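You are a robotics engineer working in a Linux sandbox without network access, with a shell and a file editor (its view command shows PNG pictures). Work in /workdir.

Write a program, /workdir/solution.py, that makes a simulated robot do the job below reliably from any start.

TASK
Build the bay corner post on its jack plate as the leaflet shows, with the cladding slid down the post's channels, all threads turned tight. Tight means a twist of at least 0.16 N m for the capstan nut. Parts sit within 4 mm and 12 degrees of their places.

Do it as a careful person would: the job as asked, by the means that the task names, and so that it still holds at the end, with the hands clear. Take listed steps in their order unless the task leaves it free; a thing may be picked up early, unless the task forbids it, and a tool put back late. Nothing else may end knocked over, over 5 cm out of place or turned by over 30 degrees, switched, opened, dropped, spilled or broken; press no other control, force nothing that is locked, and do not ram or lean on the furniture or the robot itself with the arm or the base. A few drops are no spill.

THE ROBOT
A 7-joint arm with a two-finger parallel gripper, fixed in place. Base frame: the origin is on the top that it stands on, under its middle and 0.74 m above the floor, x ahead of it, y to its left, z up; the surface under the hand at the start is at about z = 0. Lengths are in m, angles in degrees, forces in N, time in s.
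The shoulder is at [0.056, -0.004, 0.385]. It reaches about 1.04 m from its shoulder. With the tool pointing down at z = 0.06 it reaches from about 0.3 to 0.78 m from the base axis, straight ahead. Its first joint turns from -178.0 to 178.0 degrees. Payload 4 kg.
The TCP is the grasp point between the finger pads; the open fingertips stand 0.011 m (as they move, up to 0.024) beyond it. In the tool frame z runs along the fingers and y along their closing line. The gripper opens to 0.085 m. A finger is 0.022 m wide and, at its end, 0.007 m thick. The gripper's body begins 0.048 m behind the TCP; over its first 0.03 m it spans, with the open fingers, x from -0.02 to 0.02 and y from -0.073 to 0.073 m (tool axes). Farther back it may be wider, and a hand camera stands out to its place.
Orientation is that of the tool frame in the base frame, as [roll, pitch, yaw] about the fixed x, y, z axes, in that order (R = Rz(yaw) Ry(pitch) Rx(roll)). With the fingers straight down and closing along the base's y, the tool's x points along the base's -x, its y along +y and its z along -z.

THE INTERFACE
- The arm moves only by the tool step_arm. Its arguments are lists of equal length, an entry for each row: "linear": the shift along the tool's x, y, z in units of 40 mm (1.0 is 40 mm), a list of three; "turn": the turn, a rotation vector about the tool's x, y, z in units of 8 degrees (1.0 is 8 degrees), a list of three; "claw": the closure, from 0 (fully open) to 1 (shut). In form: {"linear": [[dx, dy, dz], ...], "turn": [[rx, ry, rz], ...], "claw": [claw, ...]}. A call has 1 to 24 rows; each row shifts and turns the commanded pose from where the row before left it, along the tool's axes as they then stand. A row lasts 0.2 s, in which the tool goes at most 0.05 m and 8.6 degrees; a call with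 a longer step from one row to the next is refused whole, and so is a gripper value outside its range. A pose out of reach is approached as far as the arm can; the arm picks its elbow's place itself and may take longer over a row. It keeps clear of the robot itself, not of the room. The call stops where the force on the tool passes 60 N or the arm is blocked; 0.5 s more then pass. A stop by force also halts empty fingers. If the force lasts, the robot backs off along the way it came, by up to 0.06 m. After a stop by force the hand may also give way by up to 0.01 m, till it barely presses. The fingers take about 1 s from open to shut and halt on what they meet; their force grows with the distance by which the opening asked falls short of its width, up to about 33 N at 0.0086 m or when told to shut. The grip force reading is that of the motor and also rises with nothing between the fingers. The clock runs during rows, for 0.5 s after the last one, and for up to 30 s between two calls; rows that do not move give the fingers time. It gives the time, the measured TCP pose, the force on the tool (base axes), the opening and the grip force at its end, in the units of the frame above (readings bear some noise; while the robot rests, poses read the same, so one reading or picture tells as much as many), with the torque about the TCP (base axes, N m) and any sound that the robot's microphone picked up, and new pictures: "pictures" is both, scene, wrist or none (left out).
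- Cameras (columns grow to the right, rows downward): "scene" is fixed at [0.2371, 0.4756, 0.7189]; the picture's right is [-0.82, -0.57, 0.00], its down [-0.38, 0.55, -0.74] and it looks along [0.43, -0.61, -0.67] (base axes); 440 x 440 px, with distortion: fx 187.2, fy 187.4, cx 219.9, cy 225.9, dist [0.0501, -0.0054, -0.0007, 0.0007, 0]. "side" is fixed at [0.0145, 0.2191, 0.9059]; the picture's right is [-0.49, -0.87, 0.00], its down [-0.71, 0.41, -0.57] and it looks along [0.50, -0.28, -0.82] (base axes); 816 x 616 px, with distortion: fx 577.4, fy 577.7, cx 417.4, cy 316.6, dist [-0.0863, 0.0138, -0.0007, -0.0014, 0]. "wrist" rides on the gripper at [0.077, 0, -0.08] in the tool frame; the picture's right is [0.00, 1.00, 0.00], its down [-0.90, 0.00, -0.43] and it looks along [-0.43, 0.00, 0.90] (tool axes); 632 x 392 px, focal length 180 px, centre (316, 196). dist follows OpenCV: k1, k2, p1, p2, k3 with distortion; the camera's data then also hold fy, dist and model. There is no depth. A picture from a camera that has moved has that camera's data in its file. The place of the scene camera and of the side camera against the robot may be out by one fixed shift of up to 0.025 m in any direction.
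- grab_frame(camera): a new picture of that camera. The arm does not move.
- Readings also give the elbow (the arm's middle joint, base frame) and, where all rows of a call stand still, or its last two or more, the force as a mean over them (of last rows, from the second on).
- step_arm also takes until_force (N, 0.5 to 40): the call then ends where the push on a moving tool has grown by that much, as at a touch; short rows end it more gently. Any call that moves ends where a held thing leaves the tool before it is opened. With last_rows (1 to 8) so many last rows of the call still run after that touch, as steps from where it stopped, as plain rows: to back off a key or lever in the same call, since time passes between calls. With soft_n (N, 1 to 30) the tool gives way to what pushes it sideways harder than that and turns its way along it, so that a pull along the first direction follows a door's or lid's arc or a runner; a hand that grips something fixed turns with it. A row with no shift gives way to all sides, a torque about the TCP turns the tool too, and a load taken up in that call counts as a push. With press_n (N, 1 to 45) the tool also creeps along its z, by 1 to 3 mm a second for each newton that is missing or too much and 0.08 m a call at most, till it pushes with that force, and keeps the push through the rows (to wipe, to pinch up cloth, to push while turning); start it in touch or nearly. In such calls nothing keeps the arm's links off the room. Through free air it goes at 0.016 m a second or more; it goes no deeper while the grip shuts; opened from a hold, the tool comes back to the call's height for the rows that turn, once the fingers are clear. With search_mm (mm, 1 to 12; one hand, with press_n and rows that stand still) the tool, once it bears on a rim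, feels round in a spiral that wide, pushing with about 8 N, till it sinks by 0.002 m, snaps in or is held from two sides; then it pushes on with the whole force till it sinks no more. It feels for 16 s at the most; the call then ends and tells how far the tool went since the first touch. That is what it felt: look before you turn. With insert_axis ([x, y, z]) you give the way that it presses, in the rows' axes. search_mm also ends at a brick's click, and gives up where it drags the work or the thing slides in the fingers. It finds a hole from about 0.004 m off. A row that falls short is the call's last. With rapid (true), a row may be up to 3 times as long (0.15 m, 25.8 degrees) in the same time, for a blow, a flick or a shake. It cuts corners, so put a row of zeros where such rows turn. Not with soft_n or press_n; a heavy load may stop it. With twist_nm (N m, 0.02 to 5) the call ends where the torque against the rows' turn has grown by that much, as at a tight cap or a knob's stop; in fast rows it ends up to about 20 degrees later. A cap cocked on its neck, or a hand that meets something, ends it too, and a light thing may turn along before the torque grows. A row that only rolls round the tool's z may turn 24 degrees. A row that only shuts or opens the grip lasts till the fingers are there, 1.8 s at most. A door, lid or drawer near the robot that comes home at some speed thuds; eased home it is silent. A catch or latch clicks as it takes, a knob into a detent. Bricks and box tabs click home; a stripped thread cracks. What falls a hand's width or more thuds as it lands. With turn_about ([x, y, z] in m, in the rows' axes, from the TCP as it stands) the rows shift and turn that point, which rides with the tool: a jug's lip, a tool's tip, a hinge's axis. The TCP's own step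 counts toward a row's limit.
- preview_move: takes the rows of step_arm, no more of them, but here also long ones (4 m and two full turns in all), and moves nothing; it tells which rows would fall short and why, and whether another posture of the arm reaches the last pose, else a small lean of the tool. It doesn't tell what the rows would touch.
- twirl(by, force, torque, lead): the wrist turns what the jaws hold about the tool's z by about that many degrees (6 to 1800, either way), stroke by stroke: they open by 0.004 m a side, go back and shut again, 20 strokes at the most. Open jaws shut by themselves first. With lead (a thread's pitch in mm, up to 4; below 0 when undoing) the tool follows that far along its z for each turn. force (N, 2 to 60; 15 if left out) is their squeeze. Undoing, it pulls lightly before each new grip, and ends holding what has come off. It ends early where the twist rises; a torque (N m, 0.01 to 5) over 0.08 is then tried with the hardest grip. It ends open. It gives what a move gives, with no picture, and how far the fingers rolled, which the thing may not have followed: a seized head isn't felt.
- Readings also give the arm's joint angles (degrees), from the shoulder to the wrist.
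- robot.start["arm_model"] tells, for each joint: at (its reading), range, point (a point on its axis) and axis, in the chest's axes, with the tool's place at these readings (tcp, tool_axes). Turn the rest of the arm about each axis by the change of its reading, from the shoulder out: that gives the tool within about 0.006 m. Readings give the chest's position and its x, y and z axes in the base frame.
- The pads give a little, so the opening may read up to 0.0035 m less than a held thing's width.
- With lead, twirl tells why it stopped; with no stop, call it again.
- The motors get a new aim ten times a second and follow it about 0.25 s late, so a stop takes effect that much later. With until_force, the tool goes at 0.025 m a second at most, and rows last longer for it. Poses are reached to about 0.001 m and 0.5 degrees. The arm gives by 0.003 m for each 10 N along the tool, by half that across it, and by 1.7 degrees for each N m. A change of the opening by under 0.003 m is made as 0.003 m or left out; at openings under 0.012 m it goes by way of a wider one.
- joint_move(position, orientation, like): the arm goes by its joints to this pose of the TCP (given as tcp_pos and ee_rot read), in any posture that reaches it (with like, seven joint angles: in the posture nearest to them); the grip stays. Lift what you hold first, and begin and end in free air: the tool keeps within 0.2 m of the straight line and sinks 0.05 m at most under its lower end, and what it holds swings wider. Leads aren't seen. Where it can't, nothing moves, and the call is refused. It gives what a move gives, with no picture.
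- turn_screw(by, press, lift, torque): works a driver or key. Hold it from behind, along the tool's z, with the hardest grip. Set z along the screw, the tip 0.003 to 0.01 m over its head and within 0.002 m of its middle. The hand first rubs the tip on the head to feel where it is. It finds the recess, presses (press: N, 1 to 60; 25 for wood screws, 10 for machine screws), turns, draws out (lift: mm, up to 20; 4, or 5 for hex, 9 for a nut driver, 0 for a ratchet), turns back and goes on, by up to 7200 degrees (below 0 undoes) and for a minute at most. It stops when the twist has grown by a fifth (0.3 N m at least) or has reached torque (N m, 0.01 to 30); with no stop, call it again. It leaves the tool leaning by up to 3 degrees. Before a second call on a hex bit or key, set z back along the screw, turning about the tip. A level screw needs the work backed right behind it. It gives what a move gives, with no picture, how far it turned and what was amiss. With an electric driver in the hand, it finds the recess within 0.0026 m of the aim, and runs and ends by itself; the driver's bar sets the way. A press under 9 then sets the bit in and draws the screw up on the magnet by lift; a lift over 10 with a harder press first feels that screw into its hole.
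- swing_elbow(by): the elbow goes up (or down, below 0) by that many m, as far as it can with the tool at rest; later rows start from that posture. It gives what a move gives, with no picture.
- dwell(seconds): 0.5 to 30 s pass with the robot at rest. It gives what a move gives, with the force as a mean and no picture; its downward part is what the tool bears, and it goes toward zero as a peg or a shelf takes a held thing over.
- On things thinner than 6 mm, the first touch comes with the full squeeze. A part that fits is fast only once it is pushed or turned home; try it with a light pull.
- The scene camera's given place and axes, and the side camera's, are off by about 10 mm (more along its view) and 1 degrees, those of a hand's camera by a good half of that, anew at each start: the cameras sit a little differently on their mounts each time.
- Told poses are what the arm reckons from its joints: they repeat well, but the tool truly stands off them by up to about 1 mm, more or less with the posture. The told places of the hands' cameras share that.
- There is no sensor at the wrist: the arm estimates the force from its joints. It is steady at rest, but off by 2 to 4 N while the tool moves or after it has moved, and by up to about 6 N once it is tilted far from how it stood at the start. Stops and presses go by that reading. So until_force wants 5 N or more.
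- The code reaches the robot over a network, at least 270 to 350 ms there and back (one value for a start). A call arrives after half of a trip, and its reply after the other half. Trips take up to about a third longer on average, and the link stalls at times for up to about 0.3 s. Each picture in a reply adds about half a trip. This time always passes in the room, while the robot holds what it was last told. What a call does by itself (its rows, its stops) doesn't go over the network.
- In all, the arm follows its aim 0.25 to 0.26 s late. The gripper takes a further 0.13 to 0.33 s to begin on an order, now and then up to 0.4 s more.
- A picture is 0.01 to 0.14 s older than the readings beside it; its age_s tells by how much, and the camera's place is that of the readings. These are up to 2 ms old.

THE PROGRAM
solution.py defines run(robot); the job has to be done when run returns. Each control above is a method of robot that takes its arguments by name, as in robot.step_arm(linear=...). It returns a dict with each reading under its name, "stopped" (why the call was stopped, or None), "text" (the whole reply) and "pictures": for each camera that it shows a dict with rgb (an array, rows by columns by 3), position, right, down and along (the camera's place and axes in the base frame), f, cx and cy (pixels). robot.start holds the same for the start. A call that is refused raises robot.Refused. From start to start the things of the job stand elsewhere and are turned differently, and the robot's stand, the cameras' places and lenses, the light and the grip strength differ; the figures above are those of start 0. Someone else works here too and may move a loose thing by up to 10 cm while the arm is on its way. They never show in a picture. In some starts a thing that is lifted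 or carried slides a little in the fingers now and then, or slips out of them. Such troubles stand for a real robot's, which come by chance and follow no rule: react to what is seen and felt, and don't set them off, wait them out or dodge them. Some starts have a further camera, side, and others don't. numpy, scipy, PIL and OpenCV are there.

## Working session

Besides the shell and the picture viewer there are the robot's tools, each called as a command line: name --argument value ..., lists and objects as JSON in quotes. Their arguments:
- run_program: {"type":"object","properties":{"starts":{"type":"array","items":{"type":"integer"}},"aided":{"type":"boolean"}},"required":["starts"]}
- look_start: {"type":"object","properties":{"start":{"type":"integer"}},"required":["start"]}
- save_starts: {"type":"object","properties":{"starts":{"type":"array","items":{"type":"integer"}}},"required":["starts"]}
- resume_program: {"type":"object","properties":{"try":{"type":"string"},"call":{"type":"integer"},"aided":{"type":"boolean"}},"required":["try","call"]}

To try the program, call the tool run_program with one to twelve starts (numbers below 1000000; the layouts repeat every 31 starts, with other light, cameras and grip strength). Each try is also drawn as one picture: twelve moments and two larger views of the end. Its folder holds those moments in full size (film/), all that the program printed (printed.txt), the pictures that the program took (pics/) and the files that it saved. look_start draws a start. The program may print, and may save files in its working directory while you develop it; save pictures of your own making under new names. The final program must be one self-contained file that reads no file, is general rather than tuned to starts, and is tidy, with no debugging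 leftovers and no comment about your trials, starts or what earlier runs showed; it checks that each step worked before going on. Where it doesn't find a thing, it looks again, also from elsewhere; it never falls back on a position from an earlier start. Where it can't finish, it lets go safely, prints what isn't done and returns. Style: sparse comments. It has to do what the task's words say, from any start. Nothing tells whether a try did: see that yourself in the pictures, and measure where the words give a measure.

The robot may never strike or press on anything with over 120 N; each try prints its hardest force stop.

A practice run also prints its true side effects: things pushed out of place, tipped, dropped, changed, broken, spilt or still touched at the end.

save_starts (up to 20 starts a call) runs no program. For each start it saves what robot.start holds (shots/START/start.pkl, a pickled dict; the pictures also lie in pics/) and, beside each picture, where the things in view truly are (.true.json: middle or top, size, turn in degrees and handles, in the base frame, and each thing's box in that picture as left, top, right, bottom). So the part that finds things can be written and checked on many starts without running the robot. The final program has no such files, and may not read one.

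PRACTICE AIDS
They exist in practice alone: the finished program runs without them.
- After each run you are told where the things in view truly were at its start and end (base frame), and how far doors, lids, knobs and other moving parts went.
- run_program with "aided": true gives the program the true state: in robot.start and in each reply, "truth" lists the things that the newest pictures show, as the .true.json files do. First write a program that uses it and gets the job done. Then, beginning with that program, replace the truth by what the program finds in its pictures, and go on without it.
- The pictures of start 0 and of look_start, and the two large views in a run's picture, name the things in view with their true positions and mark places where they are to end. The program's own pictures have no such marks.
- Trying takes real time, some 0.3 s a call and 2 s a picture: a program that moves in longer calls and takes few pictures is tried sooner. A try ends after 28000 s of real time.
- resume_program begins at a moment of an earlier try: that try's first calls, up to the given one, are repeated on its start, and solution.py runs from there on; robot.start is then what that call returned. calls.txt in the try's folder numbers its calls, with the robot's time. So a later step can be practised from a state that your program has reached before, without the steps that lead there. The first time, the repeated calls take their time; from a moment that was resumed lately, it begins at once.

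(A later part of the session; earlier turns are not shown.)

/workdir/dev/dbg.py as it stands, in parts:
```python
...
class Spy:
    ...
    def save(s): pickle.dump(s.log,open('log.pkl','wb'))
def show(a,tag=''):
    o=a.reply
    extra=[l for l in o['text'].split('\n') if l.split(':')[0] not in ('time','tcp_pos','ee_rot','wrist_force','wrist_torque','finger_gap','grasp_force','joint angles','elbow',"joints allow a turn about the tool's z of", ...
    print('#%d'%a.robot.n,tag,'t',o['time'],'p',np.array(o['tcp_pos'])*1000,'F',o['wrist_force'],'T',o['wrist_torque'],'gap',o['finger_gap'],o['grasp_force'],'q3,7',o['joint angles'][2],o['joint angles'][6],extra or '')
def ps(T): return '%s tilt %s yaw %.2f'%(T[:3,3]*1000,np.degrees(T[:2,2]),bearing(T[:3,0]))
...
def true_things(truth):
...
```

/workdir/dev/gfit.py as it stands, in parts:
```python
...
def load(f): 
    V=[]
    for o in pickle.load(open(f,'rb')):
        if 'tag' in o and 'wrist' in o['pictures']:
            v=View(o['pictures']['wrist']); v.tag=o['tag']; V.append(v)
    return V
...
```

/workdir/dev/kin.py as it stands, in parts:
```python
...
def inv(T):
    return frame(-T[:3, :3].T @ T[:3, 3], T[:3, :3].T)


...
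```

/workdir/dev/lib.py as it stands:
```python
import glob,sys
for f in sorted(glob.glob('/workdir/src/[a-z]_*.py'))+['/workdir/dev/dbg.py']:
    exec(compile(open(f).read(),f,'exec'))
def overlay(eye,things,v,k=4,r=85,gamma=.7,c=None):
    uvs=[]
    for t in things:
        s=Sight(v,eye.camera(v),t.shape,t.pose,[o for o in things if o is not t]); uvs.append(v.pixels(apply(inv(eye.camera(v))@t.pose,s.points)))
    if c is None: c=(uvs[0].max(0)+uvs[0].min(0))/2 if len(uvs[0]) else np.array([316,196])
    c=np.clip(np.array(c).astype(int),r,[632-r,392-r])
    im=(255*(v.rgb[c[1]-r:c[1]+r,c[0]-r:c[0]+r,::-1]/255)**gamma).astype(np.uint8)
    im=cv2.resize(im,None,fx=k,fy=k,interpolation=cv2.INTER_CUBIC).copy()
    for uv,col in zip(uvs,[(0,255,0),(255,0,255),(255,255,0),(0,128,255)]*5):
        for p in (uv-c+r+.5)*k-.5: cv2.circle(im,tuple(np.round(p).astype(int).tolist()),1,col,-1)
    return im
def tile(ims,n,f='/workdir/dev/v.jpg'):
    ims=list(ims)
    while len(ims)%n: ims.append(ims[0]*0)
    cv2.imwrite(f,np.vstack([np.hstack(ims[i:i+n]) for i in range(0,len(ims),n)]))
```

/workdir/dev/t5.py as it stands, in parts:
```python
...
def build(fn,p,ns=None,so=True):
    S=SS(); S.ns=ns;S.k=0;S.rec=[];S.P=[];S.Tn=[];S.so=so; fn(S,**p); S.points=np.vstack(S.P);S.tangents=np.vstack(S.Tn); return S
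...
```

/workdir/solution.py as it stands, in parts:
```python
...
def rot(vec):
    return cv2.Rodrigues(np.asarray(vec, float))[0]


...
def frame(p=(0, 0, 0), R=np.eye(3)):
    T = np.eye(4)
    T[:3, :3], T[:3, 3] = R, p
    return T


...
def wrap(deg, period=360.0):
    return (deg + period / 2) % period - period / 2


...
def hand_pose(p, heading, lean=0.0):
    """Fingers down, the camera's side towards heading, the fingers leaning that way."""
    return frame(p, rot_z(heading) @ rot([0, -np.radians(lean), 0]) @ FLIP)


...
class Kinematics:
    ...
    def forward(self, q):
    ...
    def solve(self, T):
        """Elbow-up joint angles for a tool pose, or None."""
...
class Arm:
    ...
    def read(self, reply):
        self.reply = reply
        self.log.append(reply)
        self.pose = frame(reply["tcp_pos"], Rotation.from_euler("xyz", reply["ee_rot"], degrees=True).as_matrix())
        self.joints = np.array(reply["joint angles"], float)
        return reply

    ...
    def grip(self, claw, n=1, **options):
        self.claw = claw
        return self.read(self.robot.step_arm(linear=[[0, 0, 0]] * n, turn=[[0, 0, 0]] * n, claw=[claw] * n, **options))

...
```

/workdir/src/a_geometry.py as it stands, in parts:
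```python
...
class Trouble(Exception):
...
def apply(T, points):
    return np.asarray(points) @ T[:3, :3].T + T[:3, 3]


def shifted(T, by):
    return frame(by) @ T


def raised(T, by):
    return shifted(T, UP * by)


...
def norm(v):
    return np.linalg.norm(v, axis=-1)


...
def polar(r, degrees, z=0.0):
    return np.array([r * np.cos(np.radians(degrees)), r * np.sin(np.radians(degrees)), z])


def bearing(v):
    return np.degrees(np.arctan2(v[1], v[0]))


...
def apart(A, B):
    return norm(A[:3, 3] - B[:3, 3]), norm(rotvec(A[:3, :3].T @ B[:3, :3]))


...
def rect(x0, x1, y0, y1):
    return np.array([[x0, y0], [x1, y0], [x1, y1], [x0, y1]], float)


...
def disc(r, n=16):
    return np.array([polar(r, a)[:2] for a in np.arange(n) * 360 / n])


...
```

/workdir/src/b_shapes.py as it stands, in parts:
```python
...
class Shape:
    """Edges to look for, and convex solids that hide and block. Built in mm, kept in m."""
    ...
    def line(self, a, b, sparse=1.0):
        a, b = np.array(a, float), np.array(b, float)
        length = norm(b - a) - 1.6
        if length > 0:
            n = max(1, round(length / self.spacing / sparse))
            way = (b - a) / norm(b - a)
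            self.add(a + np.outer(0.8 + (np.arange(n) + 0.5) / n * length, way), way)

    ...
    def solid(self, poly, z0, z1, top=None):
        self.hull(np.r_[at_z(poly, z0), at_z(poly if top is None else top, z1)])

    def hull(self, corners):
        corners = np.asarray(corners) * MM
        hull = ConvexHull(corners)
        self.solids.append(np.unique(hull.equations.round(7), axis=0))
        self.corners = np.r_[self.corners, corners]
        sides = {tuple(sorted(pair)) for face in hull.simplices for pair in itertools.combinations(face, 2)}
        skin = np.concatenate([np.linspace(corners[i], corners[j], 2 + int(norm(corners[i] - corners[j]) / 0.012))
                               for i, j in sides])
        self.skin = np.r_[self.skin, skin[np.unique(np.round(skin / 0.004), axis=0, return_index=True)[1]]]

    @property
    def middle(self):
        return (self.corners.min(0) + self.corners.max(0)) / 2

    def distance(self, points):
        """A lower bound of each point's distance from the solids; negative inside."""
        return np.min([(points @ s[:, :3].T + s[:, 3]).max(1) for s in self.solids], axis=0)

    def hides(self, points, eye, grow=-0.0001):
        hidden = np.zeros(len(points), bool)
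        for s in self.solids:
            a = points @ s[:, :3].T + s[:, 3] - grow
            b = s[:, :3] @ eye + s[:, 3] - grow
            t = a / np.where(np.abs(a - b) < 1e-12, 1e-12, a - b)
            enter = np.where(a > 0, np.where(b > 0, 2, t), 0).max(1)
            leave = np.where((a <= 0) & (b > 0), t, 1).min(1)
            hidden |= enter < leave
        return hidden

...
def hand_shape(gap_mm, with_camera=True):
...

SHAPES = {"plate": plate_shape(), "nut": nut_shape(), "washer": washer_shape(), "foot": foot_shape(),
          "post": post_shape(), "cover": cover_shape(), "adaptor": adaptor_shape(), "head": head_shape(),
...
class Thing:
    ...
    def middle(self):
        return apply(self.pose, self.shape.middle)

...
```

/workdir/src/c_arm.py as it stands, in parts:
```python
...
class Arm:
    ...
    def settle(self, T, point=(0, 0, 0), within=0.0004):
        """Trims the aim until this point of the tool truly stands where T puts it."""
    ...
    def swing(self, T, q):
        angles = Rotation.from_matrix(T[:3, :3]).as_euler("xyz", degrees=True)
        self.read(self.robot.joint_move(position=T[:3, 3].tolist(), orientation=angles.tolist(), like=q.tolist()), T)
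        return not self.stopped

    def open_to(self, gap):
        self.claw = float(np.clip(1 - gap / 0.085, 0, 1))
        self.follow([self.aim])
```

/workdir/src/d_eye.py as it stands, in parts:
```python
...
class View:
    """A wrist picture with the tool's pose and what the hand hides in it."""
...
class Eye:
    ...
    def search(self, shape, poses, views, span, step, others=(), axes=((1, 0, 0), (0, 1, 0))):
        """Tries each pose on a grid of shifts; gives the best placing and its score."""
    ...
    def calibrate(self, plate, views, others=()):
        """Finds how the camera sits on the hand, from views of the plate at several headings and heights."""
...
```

```bash
cd /workdir; cat solution.py | tail -80; cat dev/t7.py; cat dev/t6.py; cat dev/e2.py; python3 -c "
import json
d=json.load(open('shots/16/pics/000_scene.true.json'))
print(json.dumps(d)[:5000])"
```

```text
        return reply

    def show(self, tag=''):
        o=self.reply
        print(tag,'t',o['time'],'p',o['tcp_pos'],'r',o['ee_rot'],'F',o['wrist_force'],'T',o['wrist_torque'],'gap',o['finger_gap'],o['grasp_force'],'q',o['joint angles'],'STOP '+o['stopped'] if o['stopped'] else '')

    def between(self, A, B, step=0.04, turn=8.0, q7=None):
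        (h0, t0), (h1, t1) = split(A[:3, :3] @ FLIP), split(B[:3, :3] @ FLIP)
        a0, a1 = azimuth(A[:3, 3]), azimuth(B[:3, 3])
        dh = wrap(h1 - a1) - wrap(h0 - a0) + a1 - a0
        p0, p1 = A[:3, 3], B[:3, 3]
        n = int(max(1, np.ceil(np.linalg.norm(p1 - p0) / step),
                    np.ceil(np.hypot(dh, np.degrees(np.linalg.norm(t1 - t0))) / turn)))
        return [frame(p0 + s * (p1 - p0), rot(t0 + s * (t1 - t0)) @ rot_z(h0 + s * dh) @ FLIP)
                for s in np.arange(1, n + 1) / n]

    def follow(self, poses, **options):
        for i in range(0, len(poses), 24):
            chain = [self.pose if i == 0 else poses[i - 1]] + poses[i:i + 24]
            steps = [inv(a) @ b for a, b in zip(chain, chain[1:])]
            self.read(self.robot.step_arm(
                linear=[(s[:3, 3] / 0.04).tolist() for s in steps],
                turn=[(np.degrees(rotvec(s[:3, :3])) / 8).tolist() for s in steps],
                claw=[self.claw] * len(steps), **options))
            if self.reply["stopped"]:
                break
        return self.reply

    def go(self, *targets, step=0.04, **options):
        poses = [self.pose]
        for T in targets:
            poses += self.between(poses[-1], T, step)
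        return self.follow(poses[1:], **options)

    def grip(self, claw, n=1, **options):
        self.claw = claw
        return self.read(self.robot.step_arm(linear=[[0, 0, 0]] * n, turn=[[0, 0, 0]] * n, claw=[claw] * n, **options))

    def pic(self, cam='wrist', tag=''):
        o = self.robot.grab_frame(camera=cam)
        o = dict(o); o['tag']=tag; o['pose']=self.pose
        self.log.append(o)
        return o

    def save(self, name='log.pkl'):
        import pickle
        pickle.dump(self.log, open(name, 'wb'))
def run(robot):
    np.set_printoptions(precision=2,suppress=True,linewidth=200)
    a=Arm(robot)
    T={}
    for t in robot.start['truth']: T.setdefault(t['name'],t)
    a.go(hand_pose([0.35,0.2,0.3],30)); a.show()
    print(a.pic().keys())
    for i in range(3): a.grip(0); a.show('zero')
    for d in ([.0003,0,0],[.0003,0,0],[.0003,0,0],[0,.0003,0],[0,.0003,0],[0,.0003,0],[0,0,.0003],[0,0,.0003],[-.001,0,0],[0,-.001,0]):
        a.read(robot.step_arm(linear=[(np.array(d)/.04).tolist()],turn=[[0,0,0]],claw=[0],pictures='wrist')); a.show(str(d)); print('    cam',a.reply['pictures']['wrist']['position']*1000)
    def look(c,h,lean,dist,tag,safe=0.16):
        P=hand_pose([0,0,0],h,lean)
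        along=P[:3,:3]@rot([0,np.radians(12),0])@[-.43,0,.903]
        P[:3,3]=np.array(c)-along*dist-P[:3,:3]@[.077,0,-.08]
        q=a.kin.solve(P)
        if a.kin.margin(q)<4: print('skip',tag,h,lean); return
        U=P.copy(); U[2,3]=max(U[2,3],safe); V=a.pose.copy(); V[2,3]=max(V[2,3],safe)
        a.go(V,U,P); a.grip(0,2); a.show(tag); a.pic(tag=tag)
    c=T['jack plate']['centre']
    for h,l in ((30,0),(120,0),(180,0),(120,20),(-60,-30),(-60,0),(-120,0),(-120,-30),(30,25),(0,-35)): look([c[0],c[1],.03],h,l,0.15,'plate')
    c=T['post foot']['centre']
    for h,l in ((169,-35),(79,-35),(79,10),(-11,10)): look([c[0],c[1],.015],h,l,0.135,'foot')
    c=T['corner post']['centre']
    for h,l in ((7,13),(97,13),(187,0),(-83,0),(-83,-20)): look([c[0],c[1],.11],h,l,0.115,'post')
    c=T['corner cover']['centre']
    for h,l in ((11,13),(101,13),(191,13),(-79,13),(56,-30),(146,-30),(-34,-30),(226,-30)): look([c[0],c[1],.11],h,l,0.115,'cover')
    c=[0.447, -0.129]
    for h,l in ((59,13),(-31,13),(-121,13),(149,13),(59,-30),(-121,-30),(-31,-30)): look([c[0],c[1],.11],h,l,0.115,'adaptor')
    c=T['post head']['centre']
    for h,l in ((92,-45),(-88,-45),(92,10),(-88,10)): look([c[0],c[1],.03],h,l,0.14,'head')
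    c=T['capstan nut']['centre']
    for h,l in ((-38,-25),(-38,-40)): look([c[0],c[1],.01],h,l,0.17,'nut',0.12)
    a.save()
from lib import *
import json
def pr(c,P):
    d=np.asarray(P,float)-c['position']; z=np.maximum(d@c['along'],1e-3); x=d@c['right']/z; y=d@c['down']/z
    r=np.minimum(x*x+y*y,4); k=c['dist']; f=1+k[0]*r+k[1]*r*r
    return np.stack([c['cx']+c['f']*x*f,c['cy']+c['fy']*y*f],-1)
S=[pickle.load(open(f'../shots/{s}/start.pkl','rb')) for s in range(40)]
def med(fn):
    ims=[]
    for s,d in enumerate(S):
        P=fn(s)
        if P is None: continue
        c=d['pictures']['side']; uv=pr(c,P); im=sample(c['rgb'].astype(np.float32),uv)
        im[(uv[...,0]<0)|(uv[...,1]<0)|(uv[...,0]>815)|(uv[...,1]>615)]=np.nan; ims.append(im)
    return np.nan_to_num(np.nanmedian(ims,0))[...,::-1].astype(np.uint8).copy()
out=[]
X,Y=np.meshgrid(np.arange(-.25,.25,.001),np.arange(.25,-.25,-.001))
for z in (0,.07,.1):
    im=med(lambda s:np.stack([X,Y,X*0+z],-1))
    for a in range(0,500,50):
        for b in range(0,500,50): cv2.drawMarker(im,(a,b),(0,0,255),0,5)
    out.append(im)
X,Y=np.meshgrid(np.arange(-.75,.75,.003)[:500],np.arange(.75,-.75,-.003)[:500])
PL={}
for s in range(40):
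    for f in glob.glob(f'../shots/{s}/pics/*.true.json'):
        for t in true_things(json.load(open(f))['things']):
            if t.kind=='plate': PL[s%31]=t.pose
for z in (0,.08,.3):
    im=med(lambda s:apply(PL[s%31],np.stack([X,Y,X*0+z],-1)) if s%31 in PL else None)
    for a in range(50,500,100):
        for b in range(50,500,100): cv2.drawMarker(im,(a,b),(0,0,255),0,5)
    out.append(im)
tile(out,3)
for s in sorted(PL): print(s,inv(PL[s])[:2,3],end='; ')
from lib import *
L=pickle.load(open('runs/006_start3/log.pkl','rb'))
K=Kinematics(L[0])
for p,h,l in (((.5,0,.1),178,0),((.5,.2,.1),100,20),((.9,.3,.02),20,38),((.175,-.09,.02),-30,-25),((.33,0,.02),40,0),((.3,0.3,.3),-135,0)):
    T=hand_pose(p,h,l); q=K.solve(T); print(q,apart(T,K.forward(q)[0]))
V=[]
for o in L:
    if 'tag' in o: v=View(o['pictures']['wrist'],.085); v.tag=o['tag']; V.append(v)
th=true_things(L[0]['truth']); T={t.kind:t for t in th}
e=Eye(); t=time.time(); print(e.calibrate(T['plate'],V[1:9]),time.time()-t); print(e.last[0][:9],e.last[1:],e.last[0][9:].reshape(-1,6))
for k in ('foot','post','cover','adaptor','head','nut'):
    for j,v in enumerate(V):
        if v.tag!=k or j in (26,27): continue
        t=time.time(); p,s=e.search(T[k].shape,[spun(T[k].pose,a) for a in (-3,0,3)],[v],.01,.001); t1=time.time()
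        p,q=e.fit(T[k].shape,p,[v],[3,3,1,.1,.1,3]); print(k,ps(inv(T[k].pose)@p),'%.2f %.2f'%(s,q),'%.2f %.2f'%(t1-t,time.time()-t1))
print({k:(len(s.points),len(s.skin)) for k,s in SHAPES.items()},len(hand_shape(85).skin))
def run(robot):
    np.set_printoptions(precision=2,suppress=True,linewidth=200)
    a=Arm(robot)
    T={}
    for t in robot.start['truth']: T.setdefault(t['name'],t)
    a.go(hand_pose([0.35,0.2,0.3],30)); a.show()
    print(a.pic().keys())
    for i in range(3): a.grip(0); a.show('zero')
    for d in ([.0003,0,0],[.0003,0,0],[.0003,0,0],[0,.0003,0],[0,.0003,0],[0,.0003,0],[0,0,.0003],[0,0,.0003],[-.001,0,0],[0,-.001,0]):
        a.read(robot.step_arm(linear=[(np.array(d)/.04).tolist()],turn=[[0,0,0]],claw=[0],pictures='wrist')); a.show(str(d)); print('    cam',a.reply['pictures']['wrist']['position']*1000)
    def look(c,h,lean,dist,tag,safe=0.16):
        P=hand_pose([0,0,0],h,lean)
        along=P[:3,:3]@rot([0,np.radians(12),0])@[-.43,0,.903]
        P[:3,3]=np.array(c)-along*dist-P[:3,:3]@[.077,0,-.08]
        q=a.kin.solve(P)
        if a.kin.margin(q)<4: print('skip',tag,h,lean); return
        U=P.copy(); U[2,3]=max(U[2,3],safe); V=a.pose.copy(); V[2,3]=max(V[2,3],safe)
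        a.go(V,U,P); a.grip(0,2); a.show(tag); a.pic(tag=tag)
    c=T['jack plate']['centre']
    for h,l in ((30,0),(120,0),(180,0),(120,20),(-60,-30),(-60,0),(-120,0),(-120,-30),(30,25),(0,-35)): look([c[0],c[1],.03],h,l,0.15,'plate')
    c=T['post foot']['centre']
    for h,l in ((169,-35),(79,-35),(79,10),(-11,10)): look([c[0],c[1],.015],h,l,0.135,'foot')
    c=T['corner post']['centre']
    for h,l in ((7,13),(97,13),(187,0),(-83,0),(-83,-20)): look([c[0],c[1],.11],h,l,0.115,'post')
    c=T['corner cover']['centre']
    for h,l in ((11,13),(101,13),(191,13),(-79,13),(56,-30),(146,-30),(-34,-30),(226,-30)): look([c[0],c[1],.11],h,l,0.115,'cover')
    c=[0.447, -0.129]
    for h,l in ((59,13),(-31,13),(-121,13),(149,13),(59,-30),(-121,-30),(-31,-30)): look([c[0],c[1],.11],h,l,0.115,'adaptor')
    c=T['post head']['centre']
    for h,l in ((92,-45),(-88,-45),(92,10),(-88,10)): look([c[0],c[1],.03],h,l,0.14,'head')
    c=T['capstan nut']['centre']
    for h,l in ((-38,-25),(-38,-40)): look([c[0],c[1],.01],h,l,0.17,'nut',0.12)
    a.save()
{"time_s": 0.0, "things": [{"name": "thrust washer", "centre": [0.567, 0.149, 0.004], "size": [0.036, 0.036, 0.008], "yaw": 171.0, "tilt": 0, "foot_top_z": [0.0, 0.008], "box": [182, 264, 192, 273]}, {"name": "post foot", "centre": [0.495, 0.291, 0.015], "size": [0.08, 0.08, 0.03], "yaw": 60.0, "tilt": 0, "foot_top_z": [0.0, 0.03], "box": [163, 293, 202, 328]}, {"name": "corner post", "centre": [0.728, 0.107, 0.055], "size": [0.054, 0.054, 0.11], "yaw": 176.0, "tilt": 0, "foot_top_z": [0.0, 0.11], "box": [144, 220, 165, 253]}, {"name": "frame adaptor", "centre": [0.501, -0.122, 0.055], "size": [0.022, 0.054, 0.11], "yaw": -92.0, "tilt": 0, "foot_top_z": [0.0, 0.11], "box": [229, 207, 243, 235]}, {"name": "frame adaptor", "centre": [0.44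, -0.247, 0.055], "size": [0.022, 0.054, 0.11], "yaw": 20.0, "tilt": 0, "foot_top_z": [0.0, 0.11], "box": [254, 198, 262, 225]}, {"name": "corner cover", "centre": [0.689, 0.002, 0.055], "size": [0.065, 0.065, 0.11], "yaw": 97.0, "tilt": 0, "foot_top_z": [0.0, 0.11], "box": [167, 211, 191, 242]}, {"name": "post head", "centre": [0.328, -0.021, 0.02], "size": [0.08, 0.08, 0.04], "yaw": -173.0, "tilt": 0, "foot_top_z": [0.0, 0.04], "box": [256, 246, 282, 265]}, {"name": "capstan nut", "centre": [0.616, 0.108, 0.009], "size": [0.044, 0.044, 0.018], "yaw": 50.0, "tilt": 0, "foot_top_z": [0.0, 0.018], "box": [175, 250, 188, 261]}, {"name": "leaflet", "centre": [0.717, -0.209, 0.133], "size": [0.42, 0.193, 0.265], "yaw": -136.0, "tilt": 0, "foot_top_z": [0.0, 0.265], "box": [145, 149, 248, 229]}, {"name": "jack plate", "centre": [0.502, 0.064, 0.03], "size": [0.1, 0.1, 0.059], "yaw": -135.0, "tilt": 0, "foot_top_z": [0.0, 0.059], "box": [198, 246, 233, 272]}]}
```

look_start --start 16

```text
time: 0.0
tcp_pos: [0.4205, -0.3021, 0.2467]
ee_rot: [180.0, 0.0, -179.9]
wrist_force: [0.0, 0.0, 0.0]
wrist_torque: [0.0, 0.0, 0.0]
finger_gap: 0.0851
grasp_force: 0.1
joint angles: [-34.2, 31.3, 8.9, 95.7, -5.8, 53.4, -134.7]
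elbow: [0.2381, -0.1279, 0.744]
chest position: [-0.0001, 0.0001, 0.3847]
chest axes: [[1.0, 0.0004, 0.0], [-0.0004, 1.0, 0.0], [0.0, 0.0, 1.0]]
pictures: runs/007_start16/pics/000_scene.png, runs/007_start16/pics/000_wrist.png, runs/007_start16/pics/000_side.png
```

View /workdir/runs/007_start16/pics/000_side.png

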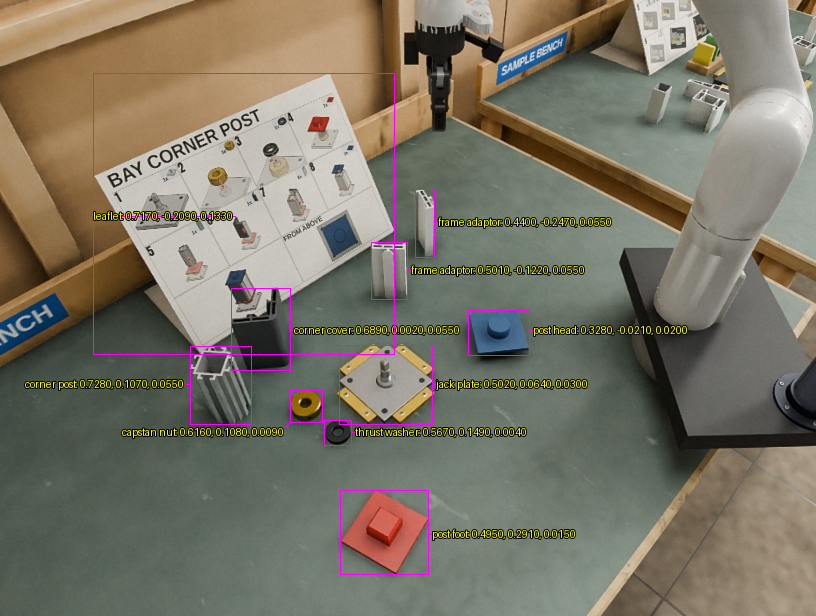

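View /workdir/runs/007_start16/pics/000_wrist.png

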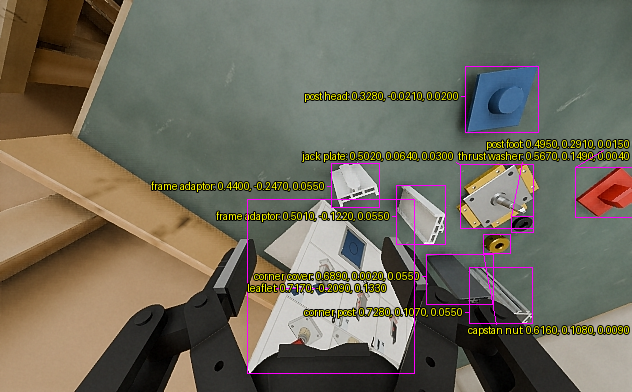

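```bash
cd /workdir/dev; cat > t8.py <<'E'
from lib import *
import json
LAY={}
for s in range(40):
    for f in glob.glob(f'../shots/{s}/pics/*.true.json'):
        d=LAY.setdefault(s%31,[])
        for t in true_things(json.load(open(f))['things']):
            if not any(o.kind==t.kind and norm(o.middle-t.middle)<.02 for o in d): d.append(t)
pickle.dump({s:[(t.kind,t.pose) for t in d] for s,d in LAY.items()},open('lay.pkl','wb'))
for s in sorted(LAY):
    d=LAY[s]; P=[t for t in d if t.kind=='plate']
    if not P: print(s,'no plate',[t.kind for t in d]); continue
    P=P[0].pose
    print(s,len(d),'base(%.2f,%.2f)'%tuple(inv(P)[:2,3]),' '.join('%s(%.2f,%.2f|%.2f)'%(t.kind[:3],*apply(inv(P),t.middle)[:2],norm(t.middle[:2]-[.056,0])) for t in sorted(d,key=lambda t:t.kind)))
E
python3 t8.py
```

```text
0 9 base(-0.40,-0.31) ada(-0.03,0.14|0.53) ada(0.38,-0.14|0.75) cov(-0.37,-0.02|0.25) foo(-0.18,0.01|0.34) hea(0.25,-0.07|0.64) nut(0.02,-0.19|0.39) pla(0.00,0.00|0.45) pos(-0.23,0.12|0.41) was(0.11,0.00|0.54)
1 10 base(-0.45,0.14) ada(0.10,-0.05|0.54) ada(0.39,0.20|0.81) cov(-0.19,0.05|0.23) foo(0.07,0.11|0.48) hea(0.25,-0.10|0.69) lea(0.07,0.34|0.53) nut(0.22,0.08|0.63) pla(0.00,0.00|0.42) pos(-0.12,-0.07|0.33) was(0.21,-0.01|0.63)
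2 10 base(-0.40,-0.31) ada(-0.09,0.16|0.50) ada(0.07,-0.11|0.46) cov(-0.33,0.09|0.36) foo(-0.19,-0.01|0.31) hea(0.32,-0.04|0.71) lea(0.01,0.31|0.69) nut(0.35,0.20|0.85) pla(0.00,0.00|0.45) pos(-0.24,0.15|0.44) was(0.10,0.04|0.56)
3 10 base(0.20,-0.31) ada(0.12,0.14|0.41) ada(0.33,0.14|0.41) cov(-0.22,-0.18|0.43) foo(-0.14,0.07|0.47) hea(0.33,0.02|0.30) lea(-0.02,0.32|0.61) nut(0.29,-0.14|0.15) pla(0.00,0.00|0.32) pos(-0.39,0.06|0.67) was(0.13,0.07|0.33)
4 10 base(0.45,-0.31) ada(0.16,0.17|0.50) ada(0.15,0.04|0.41) cov(-0.14,0.09|0.66) foo(0.04,0.15|0.56) hea(0.27,-0.07|0.25) lea(-0.04,0.33|0.75) nut(-0.11,-0.04|0.57) pla(0.00,0.00|0.49) pos(-0.25,0.07|0.74) was(-0.02,-0.16|0.45)
5 10 base(-0.40,-0.31) ada(0.17,0.16|0.68) ada(0.19,-0.00|0.61) cov(-0.01,0.12|0.52) foo(-0.03,-0.13|0.36) hea(0.32,-0.14|0.69) lea(0.06,0.31|0.72) nut(0.28,0.16|0.77) pla(0.00,0.00|0.45) pos(-0.25,0.15|0.44) was(0.12,0.01|0.56)
6 10 base(0.55,-0.21) ada(0.19,0.12|0.43) ada(0.30,0.22|0.45) cov(-0.33,0.10|0.88) foo(-0.30,-0.04|0.82) hea(0.26,0.04|0.33) lea(-0.02,0.32|0.72) nut(0.11,0.06|0.46) pla(0.00,-0.00|0.54) pos(-0.09,0.13|0.67) was(0.01,0.11|0.57)
7 10 base(0.45,-0.31) ada(0.11,-0.03|0.38) ada(0.29,0.09|0.38) cov(-0.06,-0.16|0.48) foo(-0.15,0.01|0.63) hea(0.14,0.07|0.44) lea(-0.04,0.32|0.74) nut(-0.14,0.16|0.70) pla(0.00,0.00|0.49) pos(-0.35,-0.04|0.80) was(0.15,0.17|0.51)
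8 10 base(0.50,-0.26) ada(0.14,0.18|0.52) ada(0.25,0.05|0.34) cov(-0.32,-0.10|0.79) foo(0.15,0.07|0.43) hea(0.47,0.04|0.26) lea(0.03,0.34|0.71) nut(0.08,-0.12|0.39) pla(0.00,0.00|0.51) pos(-0.12,-0.07|0.60) was(0.32,0.08|0.33)
9 no plate ['washer', 'foot', 'post', 'adaptor', 'adaptor', 'cover', 'head', 'nut']
10 9 base(-0.30,-0.31) ada(0.14,0.16|0.59) ada(0.06,0.09|0.48) cov(-0.14,0.00|0.30) foo(-0.06,0.16|0.48) hea(0.39,0.06|0.73) nut(0.09,-0.02|0.43) pla(0.00,0.00|0.38) pos(-0.32,0.15|0.42) was(0.18,0.09|0.57)
11 no plate ['washer', 'foot', 'post', 'adaptor', 'adaptor', 'cover', 'head', 'nut', 'leaflet']
12 10 base(-0.40,-0.21) ada(0.12,-0.06|0.49) ada(0.31,0.25|0.80) cov(-0.24,-0.02|0.21) foo(-0.01,0.14|0.48) hea(0.32,0.06|0.71) lea(-0.03,0.33|0.62) nut(0.10,0.06|0.52) pla(0.00,0.00|0.40) pos(-0.34,0.11|0.32) was(0.30,-0.20|0.64)
13 no plate ['washer', 'foot', 'post', 'adaptor', 'adaptor', 'cover', 'head', 'nut']
14 no plate ['washer', 'foot', 'post', 'adaptor', 'adaptor', 'cover', 'head', 'nut']
15 no plate ['washer', 'foot', 'post', 'adaptor', 'adaptor', 'cover', 'head', 'nut']
16 10 base(0.40,-0.31) ada(0.13,0.13|0.46) ada(0.26,0.18|0.46) cov(-0.09,0.18|0.63) foo(-0.16,-0.17|0.53) hea(0.18,-0.06|0.27) lea(0.04,0.35|0.69) nut(-0.11,0.05|0.57) pla(0.00,0.00|0.45) pos(-0.19,0.13|0.68) was(-0.11,-0.01|0.53)
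17 no plate ['washer', 'foot', 'post', 'adaptor', 'adaptor', 'cover', 'head', 'nut']
18 10 base(0.20,-0.31) ada(-0.01,0.09|0.40) ada(0.33,0.14|0.42) cov(-0.31,-0.08|0.54) foo(-0.18,0.06|0.49) hea(0.37,0.02|0.32) lea(0.03,0.36|0.63) nut(0.14,-0.13|0.14) pla(0.00,0.00|0.32) pos(-0.46,-0.05|0.69) was(0.03,0.20|0.48)
19 10 base(-0.45,-0.26) ada(0.03,0.11|0.56) ada(0.18,0.04|0.65) cov(-0.13,0.03|0.39) foo(-0.27,-0.09|0.21) hea(0.25,-0.15|0.65) lea(0.08,0.32|0.75) nut(0.44,0.08|0.90) pla(0.00,0.00|0.47) pos(-0.26,0.24|0.52) was(0.05,-0.09|0.47)
20 10 base(0.55,-0.16) ada(0.10,0.01|0.43) ada(0.11,-0.21|0.41) cov(0.02,0.12|0.54) foo(-0.24,0.06|0.77) hea(0.43,0.15|0.28) lea(-0.09,0.32|0.75) nut(0.11,0.12|0.46) pla(0.00,0.00|0.52) pos(-0.21,-0.07|0.72) was(0.23,-0.11|0.28)
21 no plate ['washer', 'foot', 'post', 'adaptor', 'adaptor', 'cover', 'head', 'nut']
22 9 base(-0.50,-0.31) ada(0.15,-0.02|0.66) ada(0.04,0.15|0.67) cov(-0.32,-0.06|0.28) foo(-0.15,0.03|0.44) hea(0.14,0.18|0.77) nut(-0.04,-0.15|0.44) pla(0.00,0.00|0.54) pos(-0.31,0.11|0.44) was(0.07,-0.21|0.53)
23 9 base(-0.45,0.14) ada(0.08,0.10|0.49) ada(0.35,0.04|0.76) cov(-0.15,0.14|0.26) foo(-0.14,0.02|0.28) hea(0.24,0.01|0.65) nut(0.09,0.00|0.51) pla(0.00,0.00|0.42) pos(-0.14,-0.11|0.34) was(0.02,0.10|0.43)
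24 9 base(0.30,-0.31) ada(-0.08,0.12|0.54) ada(0.30,0.10|0.36) cov(-0.23,0.13|0.66) foo(0.02,-0.12|0.31) hea(0.47,0.05|0.35) nut(0.15,-0.02|0.28) pla(0.00,0.00|0.39) pos(-0.14,-0.00|0.51) was(0.21,0.09|0.35)
25 9 base(0.40,-0.31) ada(0.22,-0.01|0.30) ada(0.04,0.15|0.53) cov(-0.13,0.12|0.63) foo(-0.19,-0.00|0.61) hea(0.31,0.01|0.28) nut(0.20,0.22|0.51) pla(0.00,0.00|0.45) pos(-0.30,0.05|0.73) was(-0.06,0.17|0.61)
26 10 base(-0.40,-0.31) ada(0.26,0.02|0.69) ada(0.19,-0.08|0.58) cov(-0.07,0.15|0.53) foo(-0.27,0.01|0.33) hea(0.40,0.04|0.82) lea(0.02,0.33|0.74) nut(0.12,0.03|0.58) pla(0.00,0.00|0.46) pos(-0.04,-0.13|0.36) was(0.06,0.16|0.62)
27 10 base(-0.40,0.09) ada(0.32,0.08|0.68) ada(0.19,-0.19|0.60) cov(-0.15,0.07|0.21) foo(-0.04,0.12|0.33) hea(0.46,0.09|0.82) lea(0.08,0.33|0.52) nut(-0.11,-0.05|0.27) pla(0.00,0.00|0.36) pos(-0.16,-0.12|0.26) was(0.11,0.00|0.48)
28 no plate ['washer', 'foot', 'post', 'adaptor', 'adaptor', 'cover', 'head', 'nut']
29 no plate ['washer', 'foot', 'post', 'adaptor', 'adaptor', 'cover', 'head', 'nut']
30 10 base(-0.30,-0.31) ada(0.27,0.11|0.66) ada(0.23,-0.01|0.57) cov(-0.32,-0.04|0.28) foo(-0.17,-0.00|0.32) hea(0.44,-0.01|0.74) lea(-0.10,0.35|0.67) nut(0.03,0.17|0.56) pla(0.00,0.00|0.39) pos(-0.14,0.11|0.44) was(0.17,0.06|0.55)
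```

```bash
cd /workdir; python3 - <<'E'
import re
p='src/b_shapes.py'; s=open(p).read()
s=s.replace('''    @property
    def middle(self):
        return (self.corners.min(0) + self.corners.max(0)) / 2

    def distance''','''    def distance''')
s=s.replace('''        self.corners = np.r_[self.corners, corners]
''','''        self.corners = np.r_[self.corners, corners]
        self.middle = (self.corners.min(0) + self.corners.max(0)) / 2
        self.radius = norm(self.corners - self.middle).max()
''')
s=s.replace('''SHAPES = {"plate"''','''def stand_shape():
    s = Shape()
    s.solid(rect(-100, 142, -137, 232), 0, 105)
    s.solid(disc(85, 12) + [56, -4], 105, 470)
    s.solid(disc(60, 8) + [-60, 160], 105, 900)
    return s


SHAPES = {"stand": stand_shape(), "plate"''')
s=s.replace('''    @property
    def corners(self):
        return apply(self.pose, self.shape.corners)
''','''    @property
    def corners(self):
        return apply(self.pose, self.shape.corners)

    def distance(self, shape, pose):
        T = inv(self.pose) @ pose
        rough = norm(apply(T, shape.middle) - self.shape.middle) - shape.radius - self.shape.radius
        if rough > 0.05:
            return rough
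        return min(self.shape.distance(apply(T, shape.skin)).min(), shape.distance(apply(inv(T), self.shape.skin)).min())
''')
open(p,'w').write(s)
E
cat > src/e_mover.py <<'E'
# ---------------------------------------------------------------- moving among things

class Mover:
    OVERHEAD = 0.14

    def __init__(self, robot):
        self.robot, self.arm, self.eye = robot, Arm(robot), Eye()
        self.kin = self.arm.kin
        self.things = [Thing("stand", frame())]
        self.held, self.grip = None, None

    def others(self, *skip):
        return [t for t in self.things if t is not self.held and t not in skip]

    def bodies(self, T, gap=None):
        hand = hand_shape(round((self.arm.gap if gap is None else gap) / MM))
        return [(hand, T)] + ([(self.held.shape, T @ self.grip)] if self.held else [])

    def lowest(self, T):
        return min(apply(pose, shape.corners)[:, 2].min() for shape, pose in self.bodies(T))

    def room(self, T, gap=None, skip=(), q=None):
        """How far the hand, its load and the forearm stay from everything else."""
        things = self.others(*skip)
        room = min(t.distance(*body) for t in things for body in self.bodies(T, gap))
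        if q is not None:
            elbow, wrist = self.kin.forward(q)[1][[3, 5]]
            limb = np.r_[np.linspace(elbow, wrist, 8), np.linspace(wrist, apply(T, [0, 0, -0.22]), 3)]
            room = min([room] + [t.shape.distance(apply(inv(t.pose), limb)).min() - 0.075 for t in things[1:]])
        return room

    def above(self, T, height):
        """T lifted till its lowest point has this height, and drawn into the arm's reach."""
        T = raised(T, max(0.0, height - self.lowest(T)))
        out = T[:3, 3] - self.kin.HAND * T[:3, 2] - self.kin.shoulder
        inward = polar(1 if norm(out) < 0.45 else -1, bearing(out))
        for shift in np.arange(0, 0.25, 0.02):
            if self.kin.solve(shifted(T, inward * shift)) is not None:
                return shifted(T, inward * shift)
        return None

    def sweep(self, q0, q1):
        return np.linspace(q0, q1, 2 + int(np.max(np.abs(q1 - q0) * [3, 3, 2, 3, 1, 1.5, 0.6]) / 12))

    def travel(self, T):
        """Goes to T over everything that stands on the bench."""
        arm = self.arm
        for height in self.OVERHEAD + np.arange(0.005, 0.3, 0.03):
            A, B = self.above(arm.aim, height), self.above(T, height)
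            if A is None or B is None:
                continue
            qa = arm.joints if apart(A, arm.aim)[0] < 0.02 else self.kin.solve(A)
            qb = self.kin.solve(B)
            path = [(self.kin.forward(q)[0], q) for q in self.sweep(qa, qb)]
            if all(self.lowest(P) > self.OVERHEAD - 0.01 and self.room(P, q=q) > 0.022 for P, q in path):
                break
        else:
            raise Trouble("no free way for the arm")
        if apart(A, arm.aim)[0] > 0.002:
            self.go(A)
        hops = 1 + int(np.max(np.abs(qb - arm.joints)[:4]) / 65)
        for q in np.linspace(arm.joints, qb, hops + 1)[1:-1]:
            arm.swing(self.kin.forward(q)[0], q)
        arm.swing(B, qb)
        if apart(arm.pose, B)[0] > 0.01:
            raise Trouble("the arm did not get there")
        if apart(B, T)[0] > 0.002:
            self.go(T)

    def go(self, T, step=0.03):
        if not self.arm.line(T, step):
            raise Trouble("the arm was stopped: " + self.arm.stopped)

    def picture(self):
        if self.held:
            self.held.pose = self.arm.pose @ self.grip
        return View(self.robot.grab_frame(camera="wrist")["pictures"]["wrist"], self.arm.gap)

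    def viewpoint(self, point, heading, lean, distance, aside=0.0):
        """A tool pose from which the point is seen well clear of the fingers."""
        T = hand_pose([0, 0, 0], heading, lean)
        ray = rot([0, aside, 0]) @ [0, -0.2, 1]
        return shifted(T, point - apply(T @ NOMINAL_MOUNT, ray / norm(ray) * distance))
E
cat > dev/build.sh <<'E'
#!/bin/bash
# usage: build.sh extra files...
cd /workdir; cat src/[a-z]_*.py > solution.py; for f in "$@"; do cat dev/$f >> solution.py; done; python3 -c "import ast;ast.parse(open('/workdir/solution.py').read())"
E
chmod +x dev/build.sh
cat > dev/x1.py <<'E'
def run(robot):
    robot=Spy(robot)
    try: go(robot)
    finally: robot.save()
def go(robot):
    m=Mover(robot); a=m.arm
    th=true_things(robot.start['truth']); m.things+=th; T={t.kind:t for t in th}
    plate=T['plate']; c=plate.pose[:3,3]; az=bearing(c)
    views=[]
    for h,lean,d,aside in ((0,0,.26,0),(90,0,.25,25),(150,0,.25,-25),(-90,0,.25,-25),(-150,0,.25,25),(0,-20,.25,0)):
        P=m.viewpoint(c,az+h,lean,d,aside); t=time.time()
        m.travel(P); show(a,'view %.2f'%(time.time()-t)); print('   ',a.joints,m.kin.solve(P),apart(a.pose,P),m.lowest(P))
        views.append(m.picture())
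    print(m.eye.calibrate(plate,views,m.others(plate)),m.eye.last[0][:9],m.eye.last[1:])
    print(ps(plate.pose))
    nut=T['nut']
    best=max(range(0,360,15),key=lambda h:m.room(hand_pose([*nut.pose[:2,3],.0254],h),.06,[nut]) -abs(wrap(h-az))*1e-4)
    G=hand_pose([*nut.pose[:2,3],.0254],best)
    print(best,m.room(G,.06,[nut]))
    a.open_to(.06); show(a,'open')
    m.travel(raised(G,.14)); show(a)
    for dz in (.045,0):
        m.go(raised(G,dz)); v=m.picture()
        p,s=m.eye.search(nut.shape,[nut.pose],[v],.006,.001,m.others(nut)); p,q=m.eye.fit(nut.shape,p,[v],[3,3,.3,.05,.05,.01],m.others(nut))
        print(ps(p),s,q); nut.pose=p; G[:2,3]=p[:2,3]
    a.settle(G); show(a,'settled')
    a.open_to(0.03); show(a,'closed')
    m.held=nut; m.grip=inv(a.pose)@nut.pose
    m.go(raised(a.aim,.06)); show(a,'lifted')
    tgt=frame(plate.pose[:3,3]+[0,0,.07],nut.pose[:3,:3])
    H=tgt@inv(m.grip)
    m.travel(H); show(a,'hover')
    v=m.picture()
    p,q=m.eye.fit(nut.shape,nut.pose,[v],[2,2,1,1,1,.01]); print('nut',ps(p),ps(nut.pose),q); nut.pose=p; m.grip=inv(a.pose)@p
    p,q=m.eye.fit(plate.shape,plate.pose,[v],[2,2,.1,.02,.02,.5],m.things[1:][:0]+[nut]); print('plate',ps(p),q); plate.pose=p
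    tgt[:2,3]=p[:2,3]; H=tgt@inv(m.grip)
    m.go(raised(H,-.008)); a.settle(raised(H,-.008),m.grip[:3,3]); show(a)
    a.line(raised(H,-.06),.004,until_force=6); show(a,'down'); print('nut z',(a.pose@m.grip)[2,3]); m.picture()
    for i in range(4):
        o=robot.twirl(by=720,force=20,torque=0.3,lead=2.0); a.read(o); show(a,'twirl'); print(a.joints); m.picture()
        if 'twist' in o['text']: break
E
dev/build.sh dbg.py x1.py; cd dev; python3 -c "
from lib import *
print({k:(len(s.points),len(s.skin)) for k,s in SHAPES.items()},len(hand_shape(85).skin))"
```

```text
{'stand': (0, 2570), 'plate': (440, 376), 'nut': (256, 148), 'washer': (185, 88), 'foot': (568, 158), 'post': (1028, 912), 'cover': (832, 460), 'adaptor': (488, 302), 'head': (486, 232), 'leaflet': (240, 422)} 955
```

run_program --starts '[16]' --aided true

```text
start 16: the program crashed; ended at 75 s after 35 calls; force stops 0; side effects: none; picture: runs/008_start16/film.png
truly, at the start (base frame, m): thrust washer middle [0.567, 0.149, 0.004], turned 171.0 degrees; post foot middle [0.495, 0.291, 0.015], turned 60.0 degrees; corner post middle [0.728, 0.107, 0.055], turned 176.0 degrees; frame adaptor middle [0.501, -0.122, 0.055], turned -92.0 degrees; frame adaptor middle [0.44, -0.247, 0.055], turned 20.0 degrees; corner cover middle [0.689, 0.002, 0.055], turned 97.0 degrees; post head middle [0.328, -0.021, 0.02], turned -173.0 degrees; capstan nut middle [0.616, 0.108, 0.009], turned 50.0 degrees; leaflet middle [0.717, -0.209, 0.133], turned -136.0 degrees; jack plate middle [0.502, 0.064, 0.03], turned -135.0 degrees
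truly, at the end (base frame, m): thrust washer middle [0.567, 0.149, 0.004], turned 171.0 degrees; post foot middle [0.495, 0.291, 0.015], turned 60.0 degrees; corner post middle [0.728, 0.107, 0.055], turned 176.0 degrees; frame adaptor middle [0.501, -0.122, 0.055], turned -92.0 degrees; frame adaptor middle [0.44, -0.247, 0.055], turned 20.0 degrees; corner cover middle [0.689, 0.002, 0.055], turned 97.0 degrees; post head middle [0.328, -0.021, 0.02], turned -173.0 degrees; capstan nut middle [0.665, 0.112, 0.009], turned 159.0 degrees; jack plate middle [0.502, 0.064, 0.03], turned -135.0 degrees; leaflet middle [0.717, -0.209, 0.133], turned -136.0 degrees
13.8  32.2   1.9 125.4  -3.2  22.6 -92. ] [ 12.74  32.17  -0.   125.28  -0.    22.56 -95.48] (np.float64(0.0008752665283015993), np.float64(0.23293869543370863)) 0.13015017881460916
#16 view 3.64 t 44.1 p [585.2  -3.4 141.3] F [-0.4, -2.8, -1.3] T [0.35, -0.15, 0.28] gap 0.0851 0.0 q3,7 2.7 -139.9 
    [   1.1   46.4    2.7   89.    -2.9   44.9 -139.9] [  -0.35   46.41   -0.     89.09   -0.     44.5  -142.39] (np.float64(0.00044299252418961746), np.float64(0.233036749002935)) 0.13015017881460916
#20 view 5.18 t 55.3 p [542.4  69.2 157.3] F [0.6, -0.4, 3.1] T [-0.17, -0.3, 0.2] gap 0.0851 0.2 q3,7 -0.9 -1.1 
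    [ 7.4 53.8 -0.9 72.3  0.4 74.  -1.1] [ 7.99 53.75  0.   72.36 -0.26 73.89 -0.61] (np.float64(0.00014990260769685816), np.float64(0.2423159655358441)) 0.14334206710147007
True [-2.57 -4.76 -5.6   0.06  0.39  0.75  0.13 -0.29  0.06] (np.float64(-0.5286369044258153), np.float64(0.8255695359580327))
[501.7   64.11   0.  ] tilt [0. 0.] yaw -134.94
45 0.00832371369164657
#22 open t 58.2 p [542.5  68.9 157.5] F [0.5, -0.3, 3.2] T [-0.2, -0.32, 0.2] gap 0.0605 0.0 q3,7 -0.9 -1.1 ['mean force: [0.36, -0.3, 3.29]']
#24  t 62.2 p [615.9 108.  165.6] F [-0.5, -3.7, 0.4] T [0.47, -0.09, 0.01] gap 0.0605 0.0 q3,7 -0.5 34.1 
[616.46 108.69  -0.04] tilt [ 0. -0.] yaw 50.00 0.7398245109247372 0.5996599839931998
[616.01 108.65   0.27] tilt [ 0. -0.] yaw 50.00 0.6964907268597361 0.6269074138478063
#32 settled t 70.4 p [615.9 107.3  25.9] F [1.5, -2.3, -1.1] T [0.3, 0.14, 0.1] gap 0.0605 0.0 q3,7 -0.7 33.8 
#33 closed t 72.1 p [615.9 107.5  25.8] F [1.2, -2.3, -0.8] T [0.32, 0.11, 0.1] gap 0.0435 39.5 q3,7 -0.7 33.8 ['mean force: [1.5, -2.24, -0.85]']
#34 lifted t 73.5 p [615.6 108.   86.1] F [1.9, -1.6, -3.7] T [0.15, 0.25, 0.03] gap 0.0435 39.7 q3,7 -1.0 33.6 
Traceback (most recent call last):
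  File "solution.py", line 754, in run
    try: go(robot)
         ~~^^^^^^^
  File "solution.py", line 783, in go
    m.travel(H); show(a,'hover')
    ~~~~~~~~^^^
  File "solution.py", line 704, in travel
    self.go(A)
    ~~~~~~~^^^
  File "solution.py", line 716, in go
    raise Trouble("the arm was stopped: " + self.arm.stopped)
<run_path>.Trouble: the arm was stopped: stopped in row 3: the held thing left the tool; the commanded pose is now the measured one
```

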